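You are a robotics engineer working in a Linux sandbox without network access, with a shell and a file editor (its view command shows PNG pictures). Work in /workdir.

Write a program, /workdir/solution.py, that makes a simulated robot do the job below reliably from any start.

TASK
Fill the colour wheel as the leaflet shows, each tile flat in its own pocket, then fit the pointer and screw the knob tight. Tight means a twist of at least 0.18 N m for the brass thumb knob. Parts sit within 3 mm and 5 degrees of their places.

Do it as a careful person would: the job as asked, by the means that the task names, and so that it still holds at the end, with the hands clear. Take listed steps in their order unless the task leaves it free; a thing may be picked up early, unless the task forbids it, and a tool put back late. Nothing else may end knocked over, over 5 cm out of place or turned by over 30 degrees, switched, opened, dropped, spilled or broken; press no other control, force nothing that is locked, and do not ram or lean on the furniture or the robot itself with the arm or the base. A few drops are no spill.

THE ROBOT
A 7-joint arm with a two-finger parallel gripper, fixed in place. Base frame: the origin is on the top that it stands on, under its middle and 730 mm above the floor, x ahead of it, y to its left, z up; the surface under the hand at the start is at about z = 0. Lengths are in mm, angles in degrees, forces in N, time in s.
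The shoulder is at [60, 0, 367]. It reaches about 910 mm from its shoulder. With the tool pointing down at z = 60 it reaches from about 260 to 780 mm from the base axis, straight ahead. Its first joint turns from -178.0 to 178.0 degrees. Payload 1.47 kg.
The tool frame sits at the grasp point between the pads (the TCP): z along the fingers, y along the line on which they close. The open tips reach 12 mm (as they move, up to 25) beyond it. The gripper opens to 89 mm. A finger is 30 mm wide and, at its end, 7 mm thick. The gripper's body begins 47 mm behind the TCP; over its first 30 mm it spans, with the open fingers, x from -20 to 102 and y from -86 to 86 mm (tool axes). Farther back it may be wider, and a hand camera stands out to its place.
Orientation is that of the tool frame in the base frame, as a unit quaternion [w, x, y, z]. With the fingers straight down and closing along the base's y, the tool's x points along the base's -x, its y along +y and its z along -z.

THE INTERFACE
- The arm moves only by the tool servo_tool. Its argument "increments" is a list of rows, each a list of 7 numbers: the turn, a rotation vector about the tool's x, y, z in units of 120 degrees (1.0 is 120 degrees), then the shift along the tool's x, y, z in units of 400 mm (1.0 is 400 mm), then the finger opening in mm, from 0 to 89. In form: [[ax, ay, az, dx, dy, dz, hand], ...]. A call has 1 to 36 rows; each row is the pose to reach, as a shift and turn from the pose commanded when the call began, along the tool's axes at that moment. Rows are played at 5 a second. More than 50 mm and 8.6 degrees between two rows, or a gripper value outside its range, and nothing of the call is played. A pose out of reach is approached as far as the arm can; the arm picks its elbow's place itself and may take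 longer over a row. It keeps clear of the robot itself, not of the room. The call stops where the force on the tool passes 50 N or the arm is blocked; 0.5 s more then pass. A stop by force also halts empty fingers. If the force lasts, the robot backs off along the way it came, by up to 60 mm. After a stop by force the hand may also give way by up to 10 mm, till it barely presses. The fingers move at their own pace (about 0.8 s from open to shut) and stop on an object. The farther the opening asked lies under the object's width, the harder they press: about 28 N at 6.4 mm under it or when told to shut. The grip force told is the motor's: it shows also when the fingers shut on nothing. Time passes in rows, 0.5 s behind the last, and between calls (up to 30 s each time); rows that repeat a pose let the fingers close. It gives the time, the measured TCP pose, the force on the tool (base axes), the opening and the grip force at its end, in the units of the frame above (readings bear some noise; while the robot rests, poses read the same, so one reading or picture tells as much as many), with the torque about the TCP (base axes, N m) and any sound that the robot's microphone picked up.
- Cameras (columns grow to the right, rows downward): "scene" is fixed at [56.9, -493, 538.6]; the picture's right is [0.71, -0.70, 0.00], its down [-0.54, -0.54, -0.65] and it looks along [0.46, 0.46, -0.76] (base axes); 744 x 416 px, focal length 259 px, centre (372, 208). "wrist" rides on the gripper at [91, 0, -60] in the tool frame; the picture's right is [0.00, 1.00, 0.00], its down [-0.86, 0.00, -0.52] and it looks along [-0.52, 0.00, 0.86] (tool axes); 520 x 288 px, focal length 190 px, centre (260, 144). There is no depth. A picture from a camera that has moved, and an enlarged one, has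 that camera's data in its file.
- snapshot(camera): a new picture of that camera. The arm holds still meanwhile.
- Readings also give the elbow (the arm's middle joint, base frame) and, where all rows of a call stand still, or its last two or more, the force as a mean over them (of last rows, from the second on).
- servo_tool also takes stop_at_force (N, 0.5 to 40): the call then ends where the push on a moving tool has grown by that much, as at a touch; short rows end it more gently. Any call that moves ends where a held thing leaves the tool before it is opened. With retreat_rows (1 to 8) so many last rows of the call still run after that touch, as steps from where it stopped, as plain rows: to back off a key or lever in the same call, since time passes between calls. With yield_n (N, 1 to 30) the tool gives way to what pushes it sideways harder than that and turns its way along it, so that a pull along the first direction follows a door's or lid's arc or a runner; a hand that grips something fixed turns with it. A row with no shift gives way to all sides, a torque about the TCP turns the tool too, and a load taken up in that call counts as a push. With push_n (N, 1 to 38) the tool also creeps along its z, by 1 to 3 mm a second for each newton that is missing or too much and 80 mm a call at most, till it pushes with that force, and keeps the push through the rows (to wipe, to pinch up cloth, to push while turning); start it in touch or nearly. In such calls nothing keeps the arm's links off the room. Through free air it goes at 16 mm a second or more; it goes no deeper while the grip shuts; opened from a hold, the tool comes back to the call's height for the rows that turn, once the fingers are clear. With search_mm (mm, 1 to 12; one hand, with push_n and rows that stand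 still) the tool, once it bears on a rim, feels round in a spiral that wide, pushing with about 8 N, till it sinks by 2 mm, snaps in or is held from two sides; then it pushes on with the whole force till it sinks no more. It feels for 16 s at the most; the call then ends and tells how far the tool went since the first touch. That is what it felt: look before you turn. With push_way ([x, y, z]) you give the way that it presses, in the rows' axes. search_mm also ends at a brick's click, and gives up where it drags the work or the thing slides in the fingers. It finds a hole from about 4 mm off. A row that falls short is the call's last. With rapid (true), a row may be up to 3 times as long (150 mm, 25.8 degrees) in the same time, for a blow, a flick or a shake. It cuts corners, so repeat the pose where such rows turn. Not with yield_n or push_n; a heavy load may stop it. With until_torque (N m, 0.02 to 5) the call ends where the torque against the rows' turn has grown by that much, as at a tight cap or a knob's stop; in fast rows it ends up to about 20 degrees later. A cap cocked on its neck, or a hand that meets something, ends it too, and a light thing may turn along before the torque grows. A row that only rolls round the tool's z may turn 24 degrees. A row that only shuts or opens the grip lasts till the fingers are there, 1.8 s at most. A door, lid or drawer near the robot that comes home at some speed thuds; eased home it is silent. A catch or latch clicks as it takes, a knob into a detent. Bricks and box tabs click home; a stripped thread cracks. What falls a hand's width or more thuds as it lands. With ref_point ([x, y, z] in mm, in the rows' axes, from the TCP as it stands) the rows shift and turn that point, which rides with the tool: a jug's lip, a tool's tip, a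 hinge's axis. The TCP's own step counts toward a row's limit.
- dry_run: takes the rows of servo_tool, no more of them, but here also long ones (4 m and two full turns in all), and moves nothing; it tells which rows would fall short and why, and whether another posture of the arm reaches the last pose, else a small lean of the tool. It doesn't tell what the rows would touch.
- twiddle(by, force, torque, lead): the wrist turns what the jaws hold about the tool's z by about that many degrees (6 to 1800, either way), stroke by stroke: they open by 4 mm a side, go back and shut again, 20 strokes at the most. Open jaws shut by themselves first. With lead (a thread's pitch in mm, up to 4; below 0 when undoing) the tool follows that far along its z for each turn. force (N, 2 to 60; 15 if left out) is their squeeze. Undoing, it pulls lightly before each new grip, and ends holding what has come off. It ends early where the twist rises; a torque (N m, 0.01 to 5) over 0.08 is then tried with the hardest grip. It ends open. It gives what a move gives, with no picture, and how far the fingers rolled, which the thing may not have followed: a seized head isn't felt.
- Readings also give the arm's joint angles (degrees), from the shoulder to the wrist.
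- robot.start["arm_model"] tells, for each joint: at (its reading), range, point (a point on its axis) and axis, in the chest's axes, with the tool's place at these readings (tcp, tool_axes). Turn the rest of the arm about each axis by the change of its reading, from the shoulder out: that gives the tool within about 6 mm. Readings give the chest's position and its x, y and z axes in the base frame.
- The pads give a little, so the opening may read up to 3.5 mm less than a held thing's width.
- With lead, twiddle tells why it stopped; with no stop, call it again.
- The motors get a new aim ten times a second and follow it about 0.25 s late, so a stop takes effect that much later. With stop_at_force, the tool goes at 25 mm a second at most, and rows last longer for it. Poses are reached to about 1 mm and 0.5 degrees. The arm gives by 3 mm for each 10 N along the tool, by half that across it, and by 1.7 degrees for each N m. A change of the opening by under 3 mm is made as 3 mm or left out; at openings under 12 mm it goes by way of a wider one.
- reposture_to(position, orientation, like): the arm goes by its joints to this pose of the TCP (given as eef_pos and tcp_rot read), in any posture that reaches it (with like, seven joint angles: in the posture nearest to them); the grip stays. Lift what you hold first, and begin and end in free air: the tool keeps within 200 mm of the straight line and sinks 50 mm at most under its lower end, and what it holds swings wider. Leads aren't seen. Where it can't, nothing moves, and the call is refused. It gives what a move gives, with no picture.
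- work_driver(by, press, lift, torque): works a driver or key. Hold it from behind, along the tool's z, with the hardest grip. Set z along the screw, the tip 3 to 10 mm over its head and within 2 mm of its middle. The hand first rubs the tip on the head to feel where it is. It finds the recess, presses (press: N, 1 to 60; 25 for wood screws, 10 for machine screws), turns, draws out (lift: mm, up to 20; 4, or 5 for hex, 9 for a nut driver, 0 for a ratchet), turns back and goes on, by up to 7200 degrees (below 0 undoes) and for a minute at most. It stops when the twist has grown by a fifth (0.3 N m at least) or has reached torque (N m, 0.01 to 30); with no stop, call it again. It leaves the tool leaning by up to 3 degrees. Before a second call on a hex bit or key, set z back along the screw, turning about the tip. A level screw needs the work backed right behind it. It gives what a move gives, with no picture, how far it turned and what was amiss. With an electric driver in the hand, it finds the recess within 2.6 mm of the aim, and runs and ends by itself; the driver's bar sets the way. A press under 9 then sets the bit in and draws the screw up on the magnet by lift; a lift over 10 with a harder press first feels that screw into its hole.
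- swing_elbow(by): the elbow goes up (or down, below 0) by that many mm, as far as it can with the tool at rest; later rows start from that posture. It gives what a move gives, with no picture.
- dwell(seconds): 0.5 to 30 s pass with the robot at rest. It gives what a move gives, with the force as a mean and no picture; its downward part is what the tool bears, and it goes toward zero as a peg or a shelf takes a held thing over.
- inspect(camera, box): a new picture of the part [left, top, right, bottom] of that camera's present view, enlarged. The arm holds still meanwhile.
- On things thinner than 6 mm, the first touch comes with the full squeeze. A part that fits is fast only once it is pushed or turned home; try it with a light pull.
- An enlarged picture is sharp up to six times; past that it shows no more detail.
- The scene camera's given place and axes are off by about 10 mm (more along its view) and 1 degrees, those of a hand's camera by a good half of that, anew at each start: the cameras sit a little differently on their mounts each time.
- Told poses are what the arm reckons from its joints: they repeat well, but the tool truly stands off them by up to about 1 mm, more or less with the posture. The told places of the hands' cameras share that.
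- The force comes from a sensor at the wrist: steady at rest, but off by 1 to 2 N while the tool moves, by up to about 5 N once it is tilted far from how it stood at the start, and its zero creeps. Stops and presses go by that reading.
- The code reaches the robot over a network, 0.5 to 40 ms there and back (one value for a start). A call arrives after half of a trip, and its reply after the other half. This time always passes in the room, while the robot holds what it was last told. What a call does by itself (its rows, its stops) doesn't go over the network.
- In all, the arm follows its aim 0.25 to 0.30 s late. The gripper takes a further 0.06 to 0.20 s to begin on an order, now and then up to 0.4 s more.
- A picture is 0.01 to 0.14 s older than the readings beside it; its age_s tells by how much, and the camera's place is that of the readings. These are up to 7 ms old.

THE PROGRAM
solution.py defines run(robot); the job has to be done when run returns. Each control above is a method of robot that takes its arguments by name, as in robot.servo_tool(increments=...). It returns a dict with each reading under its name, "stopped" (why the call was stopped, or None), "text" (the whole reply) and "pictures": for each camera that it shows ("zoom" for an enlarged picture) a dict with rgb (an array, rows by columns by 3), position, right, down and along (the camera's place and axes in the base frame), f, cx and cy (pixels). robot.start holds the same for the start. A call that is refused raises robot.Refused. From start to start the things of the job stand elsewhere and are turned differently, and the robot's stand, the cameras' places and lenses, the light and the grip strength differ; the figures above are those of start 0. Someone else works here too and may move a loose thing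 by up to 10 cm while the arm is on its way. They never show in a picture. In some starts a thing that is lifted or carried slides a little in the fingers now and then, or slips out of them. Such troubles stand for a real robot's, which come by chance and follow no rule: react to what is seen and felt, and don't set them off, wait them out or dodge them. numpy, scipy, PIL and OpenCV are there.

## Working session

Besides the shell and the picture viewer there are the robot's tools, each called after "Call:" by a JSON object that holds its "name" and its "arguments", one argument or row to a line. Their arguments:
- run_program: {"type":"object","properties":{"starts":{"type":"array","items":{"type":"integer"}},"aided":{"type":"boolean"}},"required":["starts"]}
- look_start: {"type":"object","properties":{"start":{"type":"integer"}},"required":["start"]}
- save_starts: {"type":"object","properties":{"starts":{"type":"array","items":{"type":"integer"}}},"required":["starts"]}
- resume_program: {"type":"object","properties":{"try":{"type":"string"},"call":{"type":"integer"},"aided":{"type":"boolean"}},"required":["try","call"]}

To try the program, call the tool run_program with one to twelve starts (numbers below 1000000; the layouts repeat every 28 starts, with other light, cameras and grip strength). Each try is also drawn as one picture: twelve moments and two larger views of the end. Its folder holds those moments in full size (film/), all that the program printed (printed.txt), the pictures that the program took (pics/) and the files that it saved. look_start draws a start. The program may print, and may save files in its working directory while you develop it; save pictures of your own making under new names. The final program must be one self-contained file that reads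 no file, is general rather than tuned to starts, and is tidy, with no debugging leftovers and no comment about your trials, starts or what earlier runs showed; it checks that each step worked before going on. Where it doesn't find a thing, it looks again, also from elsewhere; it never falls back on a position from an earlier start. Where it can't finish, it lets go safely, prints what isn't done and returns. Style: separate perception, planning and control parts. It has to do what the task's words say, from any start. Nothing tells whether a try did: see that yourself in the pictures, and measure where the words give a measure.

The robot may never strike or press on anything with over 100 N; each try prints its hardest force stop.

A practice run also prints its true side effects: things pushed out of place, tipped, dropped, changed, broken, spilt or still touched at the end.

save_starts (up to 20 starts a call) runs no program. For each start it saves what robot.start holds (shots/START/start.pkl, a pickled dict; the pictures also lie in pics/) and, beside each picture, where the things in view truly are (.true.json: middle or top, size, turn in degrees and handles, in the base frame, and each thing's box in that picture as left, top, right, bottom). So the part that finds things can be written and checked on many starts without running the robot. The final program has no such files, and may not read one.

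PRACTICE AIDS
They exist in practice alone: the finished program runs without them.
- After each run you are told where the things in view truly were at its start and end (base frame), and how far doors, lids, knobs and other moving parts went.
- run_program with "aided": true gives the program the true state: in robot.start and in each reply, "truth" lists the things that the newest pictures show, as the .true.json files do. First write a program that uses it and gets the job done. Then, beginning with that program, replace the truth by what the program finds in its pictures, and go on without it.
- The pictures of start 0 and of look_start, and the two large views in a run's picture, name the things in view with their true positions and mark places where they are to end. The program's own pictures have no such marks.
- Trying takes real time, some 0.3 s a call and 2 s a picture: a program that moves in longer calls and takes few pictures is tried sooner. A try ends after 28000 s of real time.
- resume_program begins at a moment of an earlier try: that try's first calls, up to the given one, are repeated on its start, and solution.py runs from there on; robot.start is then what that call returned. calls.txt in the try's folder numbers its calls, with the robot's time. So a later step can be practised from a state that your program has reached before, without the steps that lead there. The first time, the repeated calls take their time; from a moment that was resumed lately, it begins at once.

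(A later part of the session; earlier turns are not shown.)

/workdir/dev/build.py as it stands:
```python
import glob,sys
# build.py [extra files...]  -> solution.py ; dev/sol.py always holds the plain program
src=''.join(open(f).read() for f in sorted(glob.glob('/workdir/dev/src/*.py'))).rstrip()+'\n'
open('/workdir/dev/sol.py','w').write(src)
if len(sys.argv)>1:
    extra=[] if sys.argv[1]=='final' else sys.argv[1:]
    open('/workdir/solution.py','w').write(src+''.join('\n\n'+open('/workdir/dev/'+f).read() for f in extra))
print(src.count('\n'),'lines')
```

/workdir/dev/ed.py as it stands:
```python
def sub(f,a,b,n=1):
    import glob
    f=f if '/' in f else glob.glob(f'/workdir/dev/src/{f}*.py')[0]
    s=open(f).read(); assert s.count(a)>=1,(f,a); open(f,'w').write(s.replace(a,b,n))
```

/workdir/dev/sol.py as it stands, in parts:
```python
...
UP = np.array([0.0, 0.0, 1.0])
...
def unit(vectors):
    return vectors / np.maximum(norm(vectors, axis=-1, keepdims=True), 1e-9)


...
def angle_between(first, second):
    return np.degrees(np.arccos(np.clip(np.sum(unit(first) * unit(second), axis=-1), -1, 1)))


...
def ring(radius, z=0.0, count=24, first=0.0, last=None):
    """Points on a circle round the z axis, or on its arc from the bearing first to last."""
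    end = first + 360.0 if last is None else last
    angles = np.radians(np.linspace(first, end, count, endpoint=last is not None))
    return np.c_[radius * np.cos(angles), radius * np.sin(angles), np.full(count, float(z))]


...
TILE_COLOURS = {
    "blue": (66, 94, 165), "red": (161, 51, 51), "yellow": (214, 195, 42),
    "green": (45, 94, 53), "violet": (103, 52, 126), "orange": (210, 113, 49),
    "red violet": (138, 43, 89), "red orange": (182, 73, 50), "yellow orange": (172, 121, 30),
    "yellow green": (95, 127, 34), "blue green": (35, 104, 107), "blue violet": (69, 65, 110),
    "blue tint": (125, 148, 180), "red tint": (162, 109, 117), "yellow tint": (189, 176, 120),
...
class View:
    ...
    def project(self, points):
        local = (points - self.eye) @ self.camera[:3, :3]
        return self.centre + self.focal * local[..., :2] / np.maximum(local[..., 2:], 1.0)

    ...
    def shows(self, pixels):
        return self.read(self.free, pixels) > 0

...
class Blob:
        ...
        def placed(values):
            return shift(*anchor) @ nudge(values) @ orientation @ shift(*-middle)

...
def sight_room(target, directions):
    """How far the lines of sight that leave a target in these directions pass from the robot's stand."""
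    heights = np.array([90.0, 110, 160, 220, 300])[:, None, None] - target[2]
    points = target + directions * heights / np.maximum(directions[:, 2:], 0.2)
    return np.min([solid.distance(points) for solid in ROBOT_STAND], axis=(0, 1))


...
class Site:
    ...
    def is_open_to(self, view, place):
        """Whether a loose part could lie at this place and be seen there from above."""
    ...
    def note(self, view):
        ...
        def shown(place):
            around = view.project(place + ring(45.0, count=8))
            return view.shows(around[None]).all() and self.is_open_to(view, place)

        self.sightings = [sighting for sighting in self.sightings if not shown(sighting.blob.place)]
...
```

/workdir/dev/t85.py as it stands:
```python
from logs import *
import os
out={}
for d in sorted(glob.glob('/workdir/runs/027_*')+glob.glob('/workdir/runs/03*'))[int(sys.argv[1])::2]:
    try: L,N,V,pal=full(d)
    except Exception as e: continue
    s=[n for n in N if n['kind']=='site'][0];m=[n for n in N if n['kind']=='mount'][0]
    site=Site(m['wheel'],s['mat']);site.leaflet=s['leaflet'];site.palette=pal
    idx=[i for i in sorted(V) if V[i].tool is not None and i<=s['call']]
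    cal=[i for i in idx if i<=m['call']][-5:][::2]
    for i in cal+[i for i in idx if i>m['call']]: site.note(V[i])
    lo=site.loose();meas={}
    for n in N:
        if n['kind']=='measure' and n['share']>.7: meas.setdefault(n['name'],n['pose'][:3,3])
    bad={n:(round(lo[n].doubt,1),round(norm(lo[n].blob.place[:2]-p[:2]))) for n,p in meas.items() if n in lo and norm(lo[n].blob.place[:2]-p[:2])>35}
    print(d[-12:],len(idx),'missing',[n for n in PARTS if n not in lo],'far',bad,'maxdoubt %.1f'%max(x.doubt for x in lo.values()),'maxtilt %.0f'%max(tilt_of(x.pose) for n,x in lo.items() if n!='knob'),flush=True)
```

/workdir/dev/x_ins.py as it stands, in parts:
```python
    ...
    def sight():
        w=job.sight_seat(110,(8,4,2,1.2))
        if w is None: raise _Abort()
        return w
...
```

View /workdir/dev/a.png

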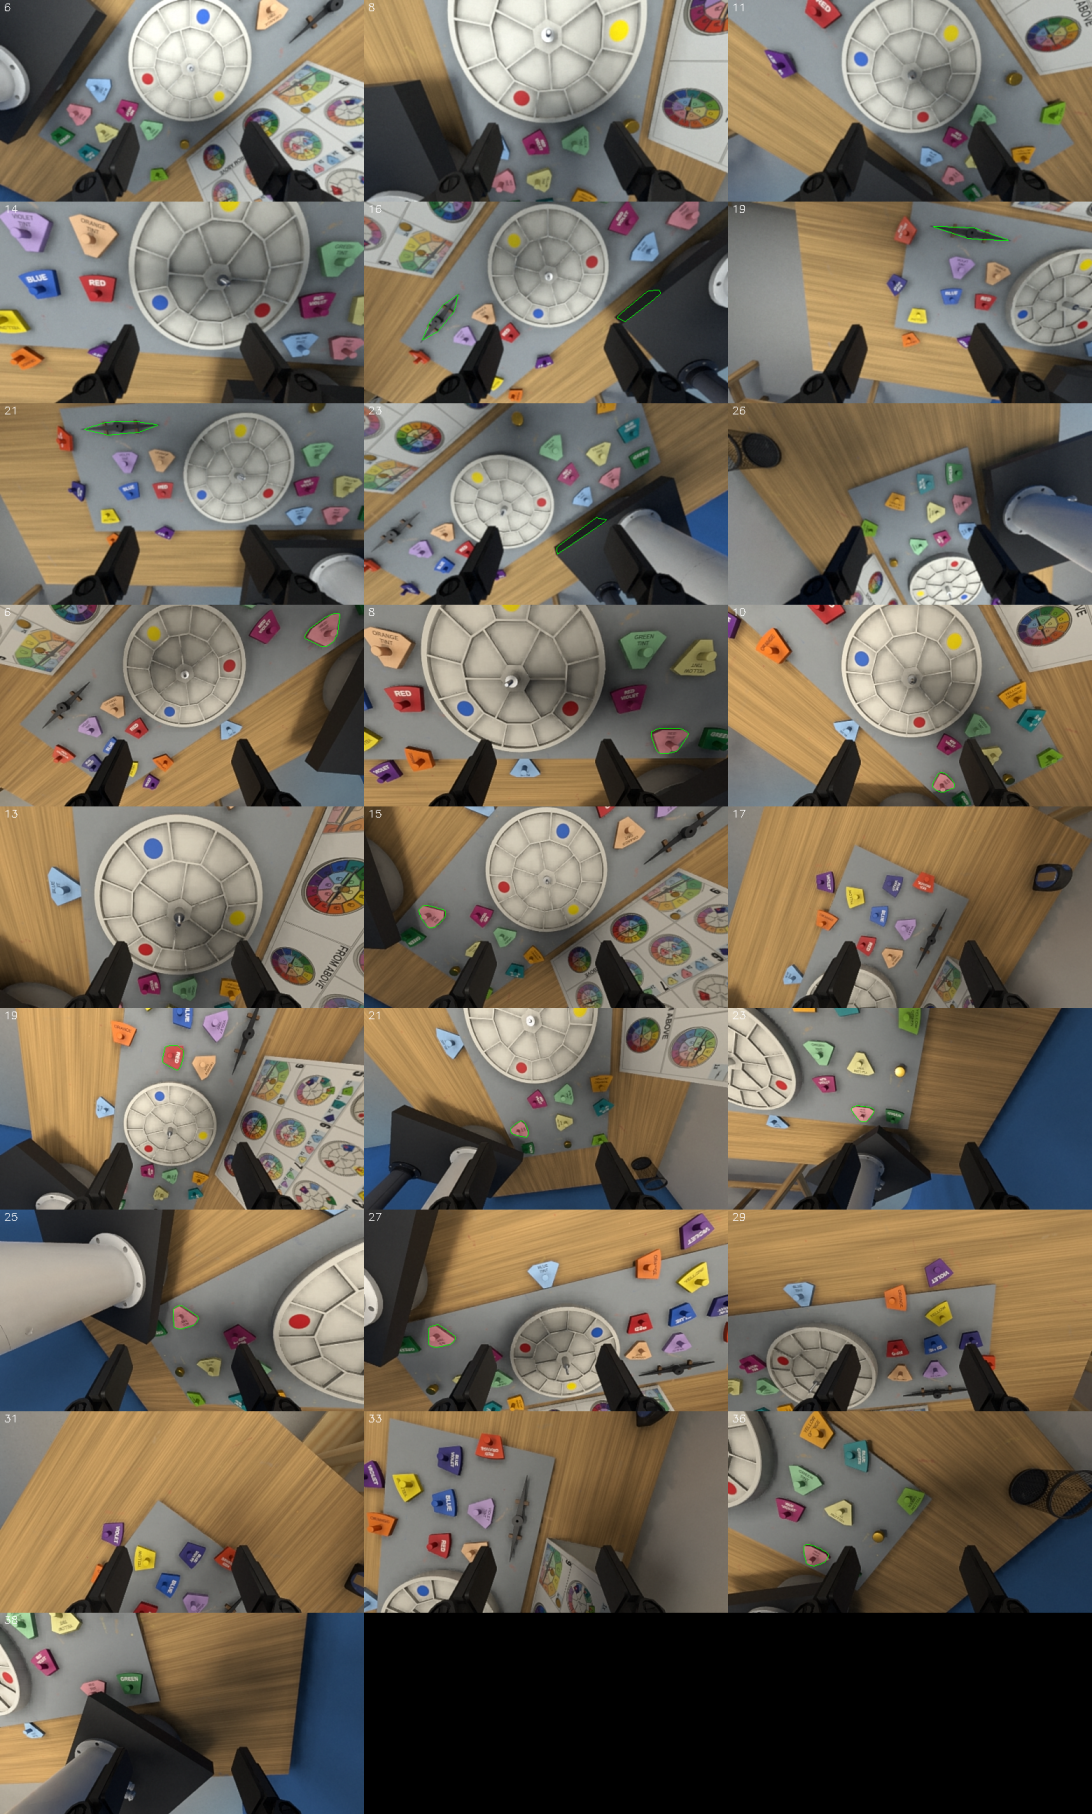

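```bash
cd /workdir/dev; grep -n "def sight_room" -A14 src/40_planning.py; grep -n "ROBOT_STAND" -B1 -A4 src/40_planning.py | head -40; cat src/50_control.py
```

```text
158:def sight_room(target, directions):
159-    """How far the lines of sight that leave a target in these directions pass from the robot's stand."""
160-    heights = np.array([90.0, 110, 160, 220, 300])[:, None, None] - target[2]
161-    points = target + directions * heights / np.maximum(directions[:, 2:], 0.2)
162-    return np.min([solid.distance(points) for solid in ROBOT_STAND], axis=(0, 1))
163-
164-
165-@dataclass
166-class Grip:
167-    """A tool pose in a part's frame, and the width that the pads meet there.
168-
169-    The part swings by the turn given, in the tool frame, as they shut. A steady grip can fit it.
170-    """
171-    pose: np.ndarray
172-    width: float
113-COLUMN = cylinder(shift(60, 0), 78, 100, 440)       # the arm keeps its own links clear of this
114:ROBOT_STAND = [COLUMN, block(np.eye(4), (-140, 140), (-135, 225), (70, 104)), cylinder(np.eye(4), 112, 0, 75),
115-               cylinder(shift(-100, 190), 50, 100, 1000)]
116-
117-
118-def wheel_solids(wheel):
--
161-    points = target + directions * heights / np.maximum(directions[:, 2:], 0.2)
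162:    return np.min([solid.distance(points) for solid in ROBOT_STAND], axis=(0, 1))
163-
164-
165-@dataclass
166-class Grip:
# ======================================================================================
# Control
# ======================================================================================

GIVE = 0.3                 # how far the arm gives for each newton along the tool


class Hand:
    """Moves the tool, works the fingers and takes pictures."""

    def __init__(self, robot, arm):
        self.robot, self.arm = robot, arm
        self.read(robot.start)
        self.aim, self.asked_opening, self.stalled = self.tool, self.opening, None
        self.lens = robot.start["pictures"]["wrist"]
        self.told_mount = inv(self.tool) @ camera_pose(self.lens)
        self.mount_error = np.eye(4)

    @property
    def mount(self):
        return self.told_mount @ self.mount_error

    @property
    def twist(self):
        """How far the upper arm and the wrist are turned away from the plain posture."""
        plain = self.arm.inverse(self.tool[None])[0][0]
        return max(abs(self.joints - plain) * (0, 0, 1, 0, 0.6, 0.6, 0.5))

    def read(self, reply):
        rotation = Rotation.from_quat(np.roll(reply["tcp_rot"], -1))
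        self.tool = pose(rotation.as_matrix(), reply["eef_pos"])
        self.opening, self.joints = reply["opening"], np.array(reply["joint angles"])
        self.force, self.torque = np.array(reply["wrist_force"]), np.array(reply["wrist_torque"])
        return reply

    def rows(self, poses):
        steps = [difference(self.aim, target) for target in poses]
        return [[*(step[3:] / 120).tolist(), *(step[:3] / 400).tolist(), float(self.asked_opening)]
                for step in steps]

    def play(self, poses, **options):
        """Plays the poses as rows, in as many calls as needed; returns why it stopped, if it did."""
        while poses:
            near = itertools.takewhile(lambda target: apart(self.aim, target)[1] < 160, poses[:36])
            count = len(list(near))
            reply = self.read(self.robot.servo_tool(increments=self.rows(poses[:count]), **options))
            self.aim, poses = poses[count - 1], poses[count:]
            distance, angle = apart(self.aim, self.tool)
            if reply["stopped"] or distance > 4 or angle > 2.5:
                self.aim = self.tool
                return reply["stopped"] or "fell short"
        self.aim = self.aim @ nudge(0.25 * difference(self.aim, self.tool))
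        return None

    def follow(self, poses, opening=None):
        """Moves through free air and comes to rest."""
        self.asked_opening = self.asked_opening if opening is None else opening
        self.stalled = self.play(poses + poses[-1:])
        if self.stalled:
            raise Setback(f"a move ended early: {self.stalled}")

    def move(self, goal, opening=None):
        self.follow(steps_between(self.aim, goal), opening)

    def feel(self, goal, speed=20.0, force=4.0):
        """Moves towards the goal at so many mm a second; returns whether something was touched."""
        return self.play(steps_between(self.aim, goal, longest=speed / 5), stop_at_force=force) is not None

    def set_opening(self, opening):
        self.asked_opening = opening
        self.play([self.aim] * 3)

    def settle(self, rise=0.3):
        """Draws back by this much along the fingers and takes the pose reached as the new aim."""
        self.read(self.robot.servo_tool(increments=self.rows([self.aim @ shift(z=-rise)] * 3)))
        self.aim = self.tool

    def withdraw(self, distance, opening=None):
        """Draws back along the fingers as far as the arm can."""
        self.asked_opening = self.asked_opening if opening is None else opening
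        self.play(steps_between(self.aim, self.aim @ shift(z=-distance)))

    def press(self, radius, force=6.0):
        """Pushes a load down, feeling round on a circle of this radius; returns how far it sank."""
        height = self.tool[2, 3]
        circle = [self.aim @ shift(*point) for point in ring(radius, count=int(8 * radius) + 2, last=360)]
        self.read(self.robot.servo_tool(increments=self.rows([self.aim, *circle, self.aim]), push_n=force))
        self.settle(GIVE * force)
        return height - self.tool[2, 3]

    def twiddle(self, angle, torque):
        """Turns a knob stroke by stroke until it resists with this torque; returns whether it does."""
        reply = self.read(self.robot.twiddle(by=angle, force=20, torque=torque, lead=THREAD_PITCH))
        self.asked_opening = self.opening
        self.settle()
        return "rose to the torque" in reply["text"]

    def straighten(self, goal=None):
        """Brings the arm into its plain elbow-up posture, with the tool at goal or where it is."""
        goal = self.tool if goal is None else goal
        joints = self.arm.inverse(goal[None])[0][0]
        try:
            reply = self.read(self.robot.reposture_to(
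                position=goal[:3, 3].tolist(), like=joints.tolist(),
                orientation=np.roll(Rotation.from_matrix(goal[:3, :3]).as_quat(), 1).tolist()))
        except self.robot.Refused:
            return
        self.aim = self.tool if reply["stopped"] else goal

    def look(self, target=None, height=None):
        """A view from the hand camera, enlarged to show this many mm about the target if given."""
        if target is None:
            picture = self.robot.snapshot(camera="wrist")["pictures"]["wrist"]
        else:
            lens = self.lens
            size = np.array(lens["rgb"].shape[1::-1])
            local = apply(inv(self.tool @ self.mount), target)
            middle = lens["f"] * local[:2] / local[2] + (lens["cx"], lens["cy"])
            half = size / 2 * np.clip(lens["f"] * height / local[2] / size[1], 1 / 6, 1)
            middle = np.clip(middle, half, size - half)
            box = np.round(np.r_[middle - half, middle + half]).astype(int).tolist()
            picture = self.robot.inspect(camera="wrist", box=box)["pictures"]["zoom"]
        return View(picture, self.tool @ self.mount, self.tool, self.opening)

    def look_from_scene(self):
        picture = self.robot.snapshot(camera="scene")["pictures"]["scene"]
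        return View(picture, camera_pose(picture))
```

```bash
cd /workdir/dev; cat > e94.py <<'E'
from ed import sub
sub('45','''            around = view.project(place + ring(45.0, count=8))
            return view.shows(around[None]).all() and self.is_open_to(view, place)
''','''            around, sight = view.project(place + ring(45.0, count=8)), unit(view.eye - place)
            return (view.shows(around[None]).all() and self.is_open_to(view, place)
                    and angle_between(sight, UP) < 42 and sight_room(place, sight[None])[0] > 25)
''')
E
PYTHONPATH=. python e94.py; python build.py; grep -n "FITTED pointer" -A60 ../runs/031_start104/trace.txt | cut -c1-190; (python t85.py 0 > o0.txt &  python t85.py 1 > o1.txt; wait); cat o0.txt o1.txt | grep -v "missing \[\] far {}"
```

```text
2101 lines
335:573 t993 FITTED pointer
336-581 t1009 measure knob 4 [ 423.03 -547.06   10.11] yaw -3.42 tilt 3.21 0.97
337-581 t1009  grip knob w 27.60 swing 0 pitch 0.00 [-56. 656.  39.   3.  -0.  -0.] [-54. 424. 106.   4.  -0.  -0.]
338-583 t1018  pre [-1.14 -0.8   0.15  0.07  0.1   0.79] 0.96
339-585 t1022  picked 27.60 [ 0.1 -0.4 -0.2]
340-587 t1026  held 1 [-1.57  1.76  0.1   0.19  0.16  0.25] 0.76
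341-587 t1026  wheel [ 0.84  0.54  0.26 -0.19 -0.13  0.12] 0.98
342-590 t1028  held 1 [0.06 0.13 0.03 0.07 0.06 0.57] 0.72
343-590 t1028  wheel [-0.29  0.28  0.14 -0.09 -0.12  0.  ] 0.96
344-592 t1031  touch knob [-0.08 -0.32 10.14 -0.01  0.12  0.02] 27.60
345-594 t1034  press 0.00 0.10
346-596 t1037  press 0.80 0.00
347-598 t1042  press 1.60 -0.20
348-600 t1048  press 2.40 0.10
349-602 t1049  held 1 [-0.07  0.1   0.03  0.08  0.07  0.07] 0.72
350-602 t1049  wheel [-0.15  0.01  0.68 -0.08 -0.11  0.  ] 0.98
351-604 t1053  touch knob [ 0.78 -0.28  9.61 -0.08 -0.39 -0.32] 27.60
352-606 t1055  press 0.00 0.10
353-608 t1059  press 0.80 0.00
354-610 t1064  press 1.60 0.00
355-612 t1070  press 2.40 0.00
356-614 t1071  held 1 [ 0.01  0.06  0.01  0.06  0.05 -0.23] 0.71
357-614 t1071  wheel [ 0.3   0.    0.25 -0.12 -0.08 -0.01] 0.97
358-616 t1074  touch knob [ 0.26 -0.33 10.07  0.17  0.2  -0.03] 27.60
359-618 t1077  press 0.00 0.00
360-620 t1080  press 0.80 0.00
361-622 t1085  press 1.60 0.20
362-624 t1092  press 2.40 0.10
363-625 t1092 PRINT setback: the knob does not go in
364-625 t1092  rest [ 169.58 -467.45   12.  ] tilt 0.00 [-77. 482.  40.  -4.  -0.  -1.]
365-632 t1105  let go
366-642 t1122 measure knob 4 [ 170.28 -469.63    9.59] yaw 6.67 tilt 3.50 0.96
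367-642 t1122  grip knob w 27.60 swing 0 pitch 0.00 [-77. 482.  38.  -7.  -0.   0.] [-54. 424. 106.   9.  -0.  -0.]
368-644 t1128  pre [ 0.12 -0.24  0.22  0.11 -0.02  0.26] 0.87
369-646 t1132  picked 27.60 [-0.2 -1.6  2.1]
370-648 t1136  held 1 [ 0.12  2.92  0.14  0.36  0.   -0.69] 0.76
371-648 t1136  wheel [-0.28 -0.32  0.16 -0.11 -0.12  0.05] 0.97
372-651 t1138  held 1 [-0.11  0.17  0.01  0.07  0.    0.07] 0.66
373-651 t1138  wheel [ 0.32 -0.    0.27 -0.13 -0.18  0.04] 0.95
374-653 t1142  touch knob [ 0.03 -0.45  9.65 -0.06 -0.01  0.12] 27.60
375-655 t1144  press 0.00 0.40
376-657 t1148  press 0.80 0.00
377-659 t1152  press 1.60 0.40
378-661 t1159  press 2.40 0.00
379-663 t1160  held 1 [ 0.12  0.6   0.    0.09 -0.    1.53] 0.79
380-663 t1160  wheel [-0.28  0.21  0.33 -0.12 -0.11 -0.09] 0.95
381-665 t1163  touch knob [-0.05  0.18  8.8   0.11 -0.13 -0.11] 27.60
382-667 t1166  press 0.00 0.00
383-669 t1169  press 0.80 0.00
384-671 t1174  press 1.60 -0.40
385-673 t1180  press 2.40 1.00
386-675 t1181  held 1 [ 0.03  0.43 -0.08 -0.28  0.01  0.57] 0.76
387-675 t1181  wheel [-0.17  0.08  0.04 -0.08 -0.04 -0.04] 0.97
388-677 t1185  touch knob [-0.24  0.49  8.44  0.24  0.18 -0.01] 27.60
389-679 t1194  twiddle False [ 308.3 -341.4  116.5] 0.36 None ['fingers rolled: 180.0']
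390-685 t1202  let go
391-685 t1202 FITTED knob
392-688 t1206  untwist [-52.  -13.5  -1.9 135.7  -0.5  57.7  90.3]
393-691 t1213  wheel [-0.72  0.68  0.15  0.01 -0.02  0.08] 0.94
394-695 t1269  twiddle False [ 307.3 -341.3  105.5] 0.73 None ['fingers rolled: 900.0']
395-699 t1273  let go
/027_start60 9 missing [] far {'blue': (np.float64(0.6), 97)} maxdoubt 2.2 maxtilt 51
/027_start63 9 missing [] far {'orange tint': (np.float64(0.8), 38)} maxdoubt 1.8 maxtilt 51
```

```bash
cd /workdir/dev; sed -n 60,125p src/20_kit.py; for f in ../runs/027_*/trace.txt ../runs/03*/trace.txt; do echo "$(echo $f | cut -d/ -f3) $(grep -A14 'measure knob' $f | grep -v 'wheel\|grip\|picked\|press\|twiddle\|let go\|untwist' | cut -d' ' -f3- | head -5 | tr '\n' '|' | sed 's/  */ /g; s/measure knob//; s/yaw [-0-9.]* //; s/touch knob/T/g' | cut -c1-235)"; done
```

```text
    if is_tint(name):
        outer = RING_APOTHEM - gap
        half = np.array([(outer, outer * np.tan(np.radians(15)), 0.0),
                         apply(turn(z=30), (outer, -gap, 0.0)), on_wall(HUB_APOTHEM + inset, 30)])
    else:
        outer = RIM_INSIDE - inset
        span = 15 - np.degrees(np.arcsin(gap / outer))
        half = np.vstack([ring(outer, 0, 3, span / 5, span), on_wall(RING_APOTHEM + gap, 15)])
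    return np.vstack([half[::-1] * (1, -1, 1), half])


def peg_circle(name):
    return TINT_PEG_CIRCLE if is_tint(name) else HUE_PEG_CIRCLE


def plate_outline(name, inset=0.0):
    """The corners of a tile's plate in its own frame."""
    return pocket_outline(name, (TINT_GAP if is_tint(name) else HUE_GAP) + inset) - (peg_circle(name), 0, 0)


def is_toppled(name, placed):
    return name in TILE_COLOURS and tilt_of(placed) > 70


def seat_of(name):
    """Where a part belongs, in the wheel's frame."""
    if name == "pointer":
        return shift(z=PILLAR_TOP) @ turn(z=90)
    if name == "knob":
        return shift(z=PILLAR_TOP + HUB_HEIGHT)
    return pocket_turn(name) @ shift(peg_circle(name) + PLAY_MIDDLE, 0, POCKET_FLOOR)


@dataclass
class Handle:
    """Where the pads pinch a part, and the heights over its seat where it meets it and where it is in."""
    height: float
    width: float
    finger_room: float
    entry: float
    inside: float


def handle_of(name):
    if name == "pointer":
        return Handle(7.5, 2 * HUB_RADIUS, 6.0, STUD_TOP - PILLAR_TOP, 2.5)
    if name == "knob":
        return Handle(12.0, 2 * KNOB_RADIUS, 8.0, STUD_TOP - PILLAR_TOP - HUB_HEIGHT, 8.5)
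    return Handle(21.0, 2 * PEG_RADIUS, 10.0, WALL_TOP - POCKET_FLOOR, 1.3)


def prism(outline, bottom, top):
    return np.vstack([outline + (0, 0, bottom), outline + (0, 0, top)])


def blunted(outline):
    """An outline with a millimetre cut off each corner."""
    return np.hstack([outline + unit(np.roll(outline, way, axis=0) - outline) for way in (1, -1)]).reshape(-1, 3)


def convex_pieces(name):
    """The corners of the convex pieces that make up a part, in its own frame."""
    if name == "pointer":
        half = np.array([(HUB_RADIUS, 6.5, 0), (90, 1.0, 0), (BLADE_LENGTH - 2, 0.3, 0)])
        blade = np.vstack([half * (x, y, 1) for x in (-1, 1) for y in (-1, 1)])
        return [prism(blade, 0, BLADE_THICKNESS), prism(ring(HUB_RADIUS), 0.3, HUB_HEIGHT - 0.3)]
027_start58  4 [ 335.1 -265.46 11.78] tilt 1.55 0.96| pre [-0.04 0.44 -0.44 -0.01 -0.03 -0.4 ] 0.92| held 1 [-1.2 0.43 0.05 0.13 0.11 0.55] 0.88| held 1 [-0.01 -0.25 0.15 0.56 0.47 -0.51] 1.00| T [-0.18 0.17 11.04 -0.19 0.27 -0.35] 27.50|
027_start60  4 [499.29 -5.14 2.69] tilt 20.17 0.84| pre [ 0.16 1.17 -0.39 -0.02 0.04 2.16] 0.94| rest [456.08 -63.13 12. ] tilt 0.00 [ -9. 403. 44. -1. 0. 15.]|measure knob 4 [456.06 -63.08 11.38] yaw 0.20 tilt 0.82 0.99| pre [-0.73 -0.33 -0.33 -0
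027_start61  4 [460.01 59.96 11.72] tilt 1.14 0.97| pre [-0.2 0.74 -0.22 0.01 0.02 -1.63] 1.00| held 1 [-0.64 0.9 -0.07 -0.25 -0.31 -1.97] 0.82| held 1 [-0. 0.13 0.07 0.21 0.26 0.03] 0.91| T [-0.5 0.4 5.57 -0.05 -0.01 -0.23] 27.60|
027_start63  4 [ 236.67 -266.4 11.02] tilt 1.09 0.94| pre [-0.68 -0.04 -0.22 -0. 0.02 2.68] 0.92|PRINT setback: a move ended early: stopped in row 5: the held thing left the tool; the commanded pose is now the measured one|measure knob 4 [ 212.21 
027_start65 
027_start66  4 [ 333.8 -164.28 10.9 ] tilt 1.04 0.96| pre [-0.32 0.37 -0.13 0.01 0.04 -3.2 ] 1.00| held 1 [-1.11 0.71 -0.04 -0.21 -0.18 -1.58] 0.73| held 1 [-0.43 0.27 0.1 0.32 0.28 0.72] 0.89| T [ 0.11 -0.33 10.91 0.01 -0.09 -0.09] 27.90|
027_start67  4 [ 325.57 -293.62 2.58] tilt 17.40 0.91| pre [ 0.17 0.58 -0.03 0.04 0.09 -0.48] 0.92| rest [ 331.2 -244.56 12. ] tilt 0.00 [-42. 367. 43. -8. -0. 0.]|measure knob 4 [ 331.94 -244.16 11.78] yaw 0.48 tilt 1.08 0.97| pre [-0.3 0.32 -0.2
027_start69  4 [ 386.42 -257.23 11.72] tilt 0.74 0.95| pre [-0.35 0.47 -0.26 0.01 0.01 3.29] 1.00| held 1 [-0.35 0.74 0.04 0.04 0.05 1.23] 0.87| held 1 [ 0.09 -0.04 0.07 0.15 0.17 0.39] 0.94| T [-0.39 0.12 10.98 0.24 0.29 0.06] 27.50|
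030_start70  4 [ 335.39 -310.18 11.32] tilt 2.15 0.94| pre [0.05 0.4 0.01 0.09 0.1 2.31] 0.96| held 1 [-0.35 1.29 0.07 0.15 0.06 0.35] 0.93| held 1 [-0.05 -0. 0.12 0.47 0.17 -0.32] 0.88| T [-0.24 0.3 10.5 -0.09 0.17 0.12] 27.60|
030_start71  4 [ 337.89 -243.1 10.71] tilt 3.57 0.91| pre [ 0.39 -0.28 0.01 0.06 0.1 0.48] 0.97| held 1 [-0.71 0.67 0.05 0.14 0.16 0.42] 0.96| held 1 [-0.14 0.07 0.08 0.18 0.21 -0.19] 0.71| T [ 0.31 0.01 10.58 0.01 0.18 -0.15] 27.70|
030_start72 
030_start73  4 [ 258.39 -255.87 10.81] tilt 3.63 0.95| pre [ 0.1 -0.43 0.13 0.1 0.12 0.13] 0.99| held 1 [-1.11 1.17 0.06 0.15 0.09 0.17] 0.93| held 1 [0.02 0.32 0.13 0.4 0.23 0.5 ] 0.83| T [ 0.49 -0.28 11.31 -0.14 -0.17 -0.22] 27.60|
030_start74 
030_start75  4 [453.28 93.24 10.28] tilt 3.79 0.91| pre [-1.13 -0.89 0.56 -0.14 0.11 0.14] 1.00| held 1 [-1.73 -0.38 0.05 -0.06 0.05 -0.02] 0.70| held 1 [-0.3 -0.01 0.07 -0.14 0.12 0.97] 0.69| T [ 0.22 -0.07 10.56 0.28 -0.21 0. ] 27.60|
030_start77  4 [449.11 24.29 11.44] tilt 2.68 0.94| pre [-0.14 0.41 0. -0.01 0.15 1.64] 0.94| held 1 [ 0.09 0.1 -0.09 -0.05 -0.29 -0.01] 0.81| held 1 [-0.56 0.01 0.08 0.05 0.27 0.39] 0.90| T [-0.72 0.23 5. -0.12 0.24 0.16] 27.50|
030_start78  4 [ 246.68 -275.69 11.46] tilt 2.94 0.94| pre [-0.1 -0.52 -0.06 0.07 0.04 -2.1 ] 0.92| held 1 [-0.77 0.96 0.07 0.16 0.14 -0.24] 0.88| held 1 [ 0.13 -0.09 0.13 0.44 0.37 -0.17] 0.74| T [ 0.25 0.08 10.93 0.03 -0.04 -0.05] 27.50|
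030_start79  4 [454.6 -6.42 11.31] tilt 3.04 0.97| pre [ 0.18 0.42 0.03 0.01 0.15 -0.24] 1.00| held 1 [-1.35 0.09 0.08 0. 0.23 0.34] 0.89| held 1 [-0.14 -0. 0.09 0. 0.22 0.46] 0.82| T [ 0.28 -0.02 11.54 -0.12 0.2 -0.25] 27.50|
030_start81  4 [458.09 77.24 10.66] tilt 1.13 0.91| pre [-0.24 -0.03 0.31 -0.1 0.04 0.72] 0.99| held 1 [-0.68 -0.93 0.08 -0.24 0.13 -0.9 ] 0.93| held 1 [-0.23 -0.12 0.11 -0.45 0.25 -0.85] 0.79| T [ 0.02 0.33 10.86 0.08 -0.06 0.02] 27.50|
030_start83 
030_start93  4 [ 416.09 -197.21 11.45] tilt 2.52 0.94| pre [0.24 0.3 0.24 0.03 0.15 0.36] 0.93| held 1 [-1.43 0.25 0.16 0. 0.48 0. ] 0.89| held 1 [-0.01 0.17 0.13 0. 0.44 0.78] 0.79| T [-0.02 -0.06 11.29 -0.04 0.07 0.16] 27.50|
031_start100  4 [415.4 -0.53 11.26] tilt 3.18 0.96| pre [ 0.45 -0.16 0.03 0.01 0.15 -0.14] 0.97| held 1 [-1.63 0.44 0.12 -0. 0.37 -1.04] 0.89| held 1 [-0.31 -0.02 0.12 -0.01 0.42 -1.04] 0.80| T [ 0.29 -0.09 11.24 -0.12 -0.14 0.22] 27.70|
031_start101 
031_start102  4 [ 212.83 -263.24 11.11] tilt 2.45 0.94| pre [-0.38 -0.53 0.06 0.12 0.07 -2.44] 1.00| held 1 [-1.07 0.79 0.04 0.09 0.07 0.31] 0.82| held 1 [-0.12 0.28 0.12 0.35 0.3 -0.43] 0.86| T [ 0. -0.48 11.1 -0.19 -0.22 -0.04] 27.50|
031_start103  4 [454.41 92.84 12.06] tilt 1.66 0.90| pre [-0.5 -0.07 -0.06 0.02 0.01 -1.84] 0.94| held 1 [-0.92 -0. -0.03 0.05 -0.04 1.24] 0.90| held 1 [-0.34 0.08 0.04 -0.24 0.21 0.47] 0.82| T [ 0.19 -0.56 6.11 0.05 0.05 -0.06] 27.90|
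031_start104  4 [ 423.03 -547.06 10.11] tilt 3.21 0.97| pre [-1.14 -0.8 0.15 0.07 0.1 0.79] 0.96| held 1 [-1.57 1.76 0.1 0.19 0.16 0.25] 0.76| held 1 [0.06 0.13 0.03 0.07 0.06 0.57] 0.72| T [-0.08 -0.32 10.14 -0.01 0.12 0.02] 27.60|
031_start105  4 [450.64 24.95 11.44] tilt 0.89 0.93| pre [-0.6 -0.25 0.01 -0.01 0.15 -0.83] 0.94| held 1 [-1.05 0.18 -0.06 0. -0.32 -1.02] 1.00| held 1 [ 0.05 -0.03 0.13 -0.01 0.42 0.15] 0.91| T [-0.1 -0.25 10.81 -0.1 0.23 -0.16] 28.10|
031_start106  4 [ 247.43 -275.99 11.33] tilt 1.74 0.96| pre [-0.25 0.07 0. 0.11 0.08 -2.3 ] 0.93| held 1 [-0.83 0.92 -0.05 -0.23 -0.19 -0.63] 0.90| held 1 [-0.12 0.38 0.1 0.27 0.23 -0.81] 0.83| T [-0.36 0.34 10.97 0.09 0.02 0.1 ] 27.60|
031_start107  4 [454.7 -5.6 11.13] tilt 1.84 0.96| pre [-0.48 -0.24 0.05 -0.05 0.16 2.63] 1.00| held 1 [-1.34 0.13 0.1 -0. 0.31 -0.06] 0.89| held 1 [-0.35 0.11 0.07 0. 0.17 0.52] 0.73| T [-0.18 0.39 10.8 -0.03 -0.39 -0.12] 27.50|
031_start108  4 [491.97 -95.12 14.37] tilt 92.83 0.83| pre [-0.42 -0.97 -0.11 0.05 0.02 2.07] 0.87| rest [ 432.42 -122.96 14.6 ] tilt 20.00 [-19. 394. 45. 109. 52. 18.]|measure knob 4 [ 431.93 -122.46 12.39] yaw 0.93 tilt 2.53 0.88| pre [-0.26 -0.5
031_start111 
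031_start82  4 [ 370.25 -291.93 10.97] tilt 1.70 0.84| pre [-0.25 1.3 0.14 0.17 0.06 1.21] 1.00| held 1 [ 0.01 0.71 0.07 0.21 -0. 0.26] 0.85| held 1 [-0.26 0.4 0.08 0.32 -0. -0.33] 0.74| T [-0.09 0.07 10.99 -0.03 -0.04 -0.06] 27.70|
031_start99  4 [ 338.52 -243.24 10.8 ] tilt 3.22 0.96| pre [-0.01 -0.4 0.05 0.04 0.13 0.94] 0.99| held 1 [-1. 1.16 0.09 0.19 0.22 0.16] 0.75| held 1 [ 0.15 0.14 0.07 0.21 0.25 -0.38] 0.61| T [ 0.01 0.19 10.61 0.02 0.37 0.1 ] 27.60|
```

```bash
cd /workdir/dev; cat > e95.py <<'E'
from ed import sub
sub('36','''"""A measured pose, made level if it nearly is, and a tile set on the mat or the table that it nearly touches."""''',
'''"""A measured pose, made level if it nearly is, and set on the mat or the table that it nearly touches."""''')
sub('36','if name in TILE_COLOURS and abs(placed[2, 3] - top) < 2.5]','if name != "pointer" and abs(placed[2, 3] - top) < 3]')
E
PYTHONPATH=. python e95.py; python build.py; python build.py trace.py logshim.py; df -h /workdir | tail -1
```

```text
2101 lines
2101 lines
/dev/vda        252G  7.4G   74G  10% /
```

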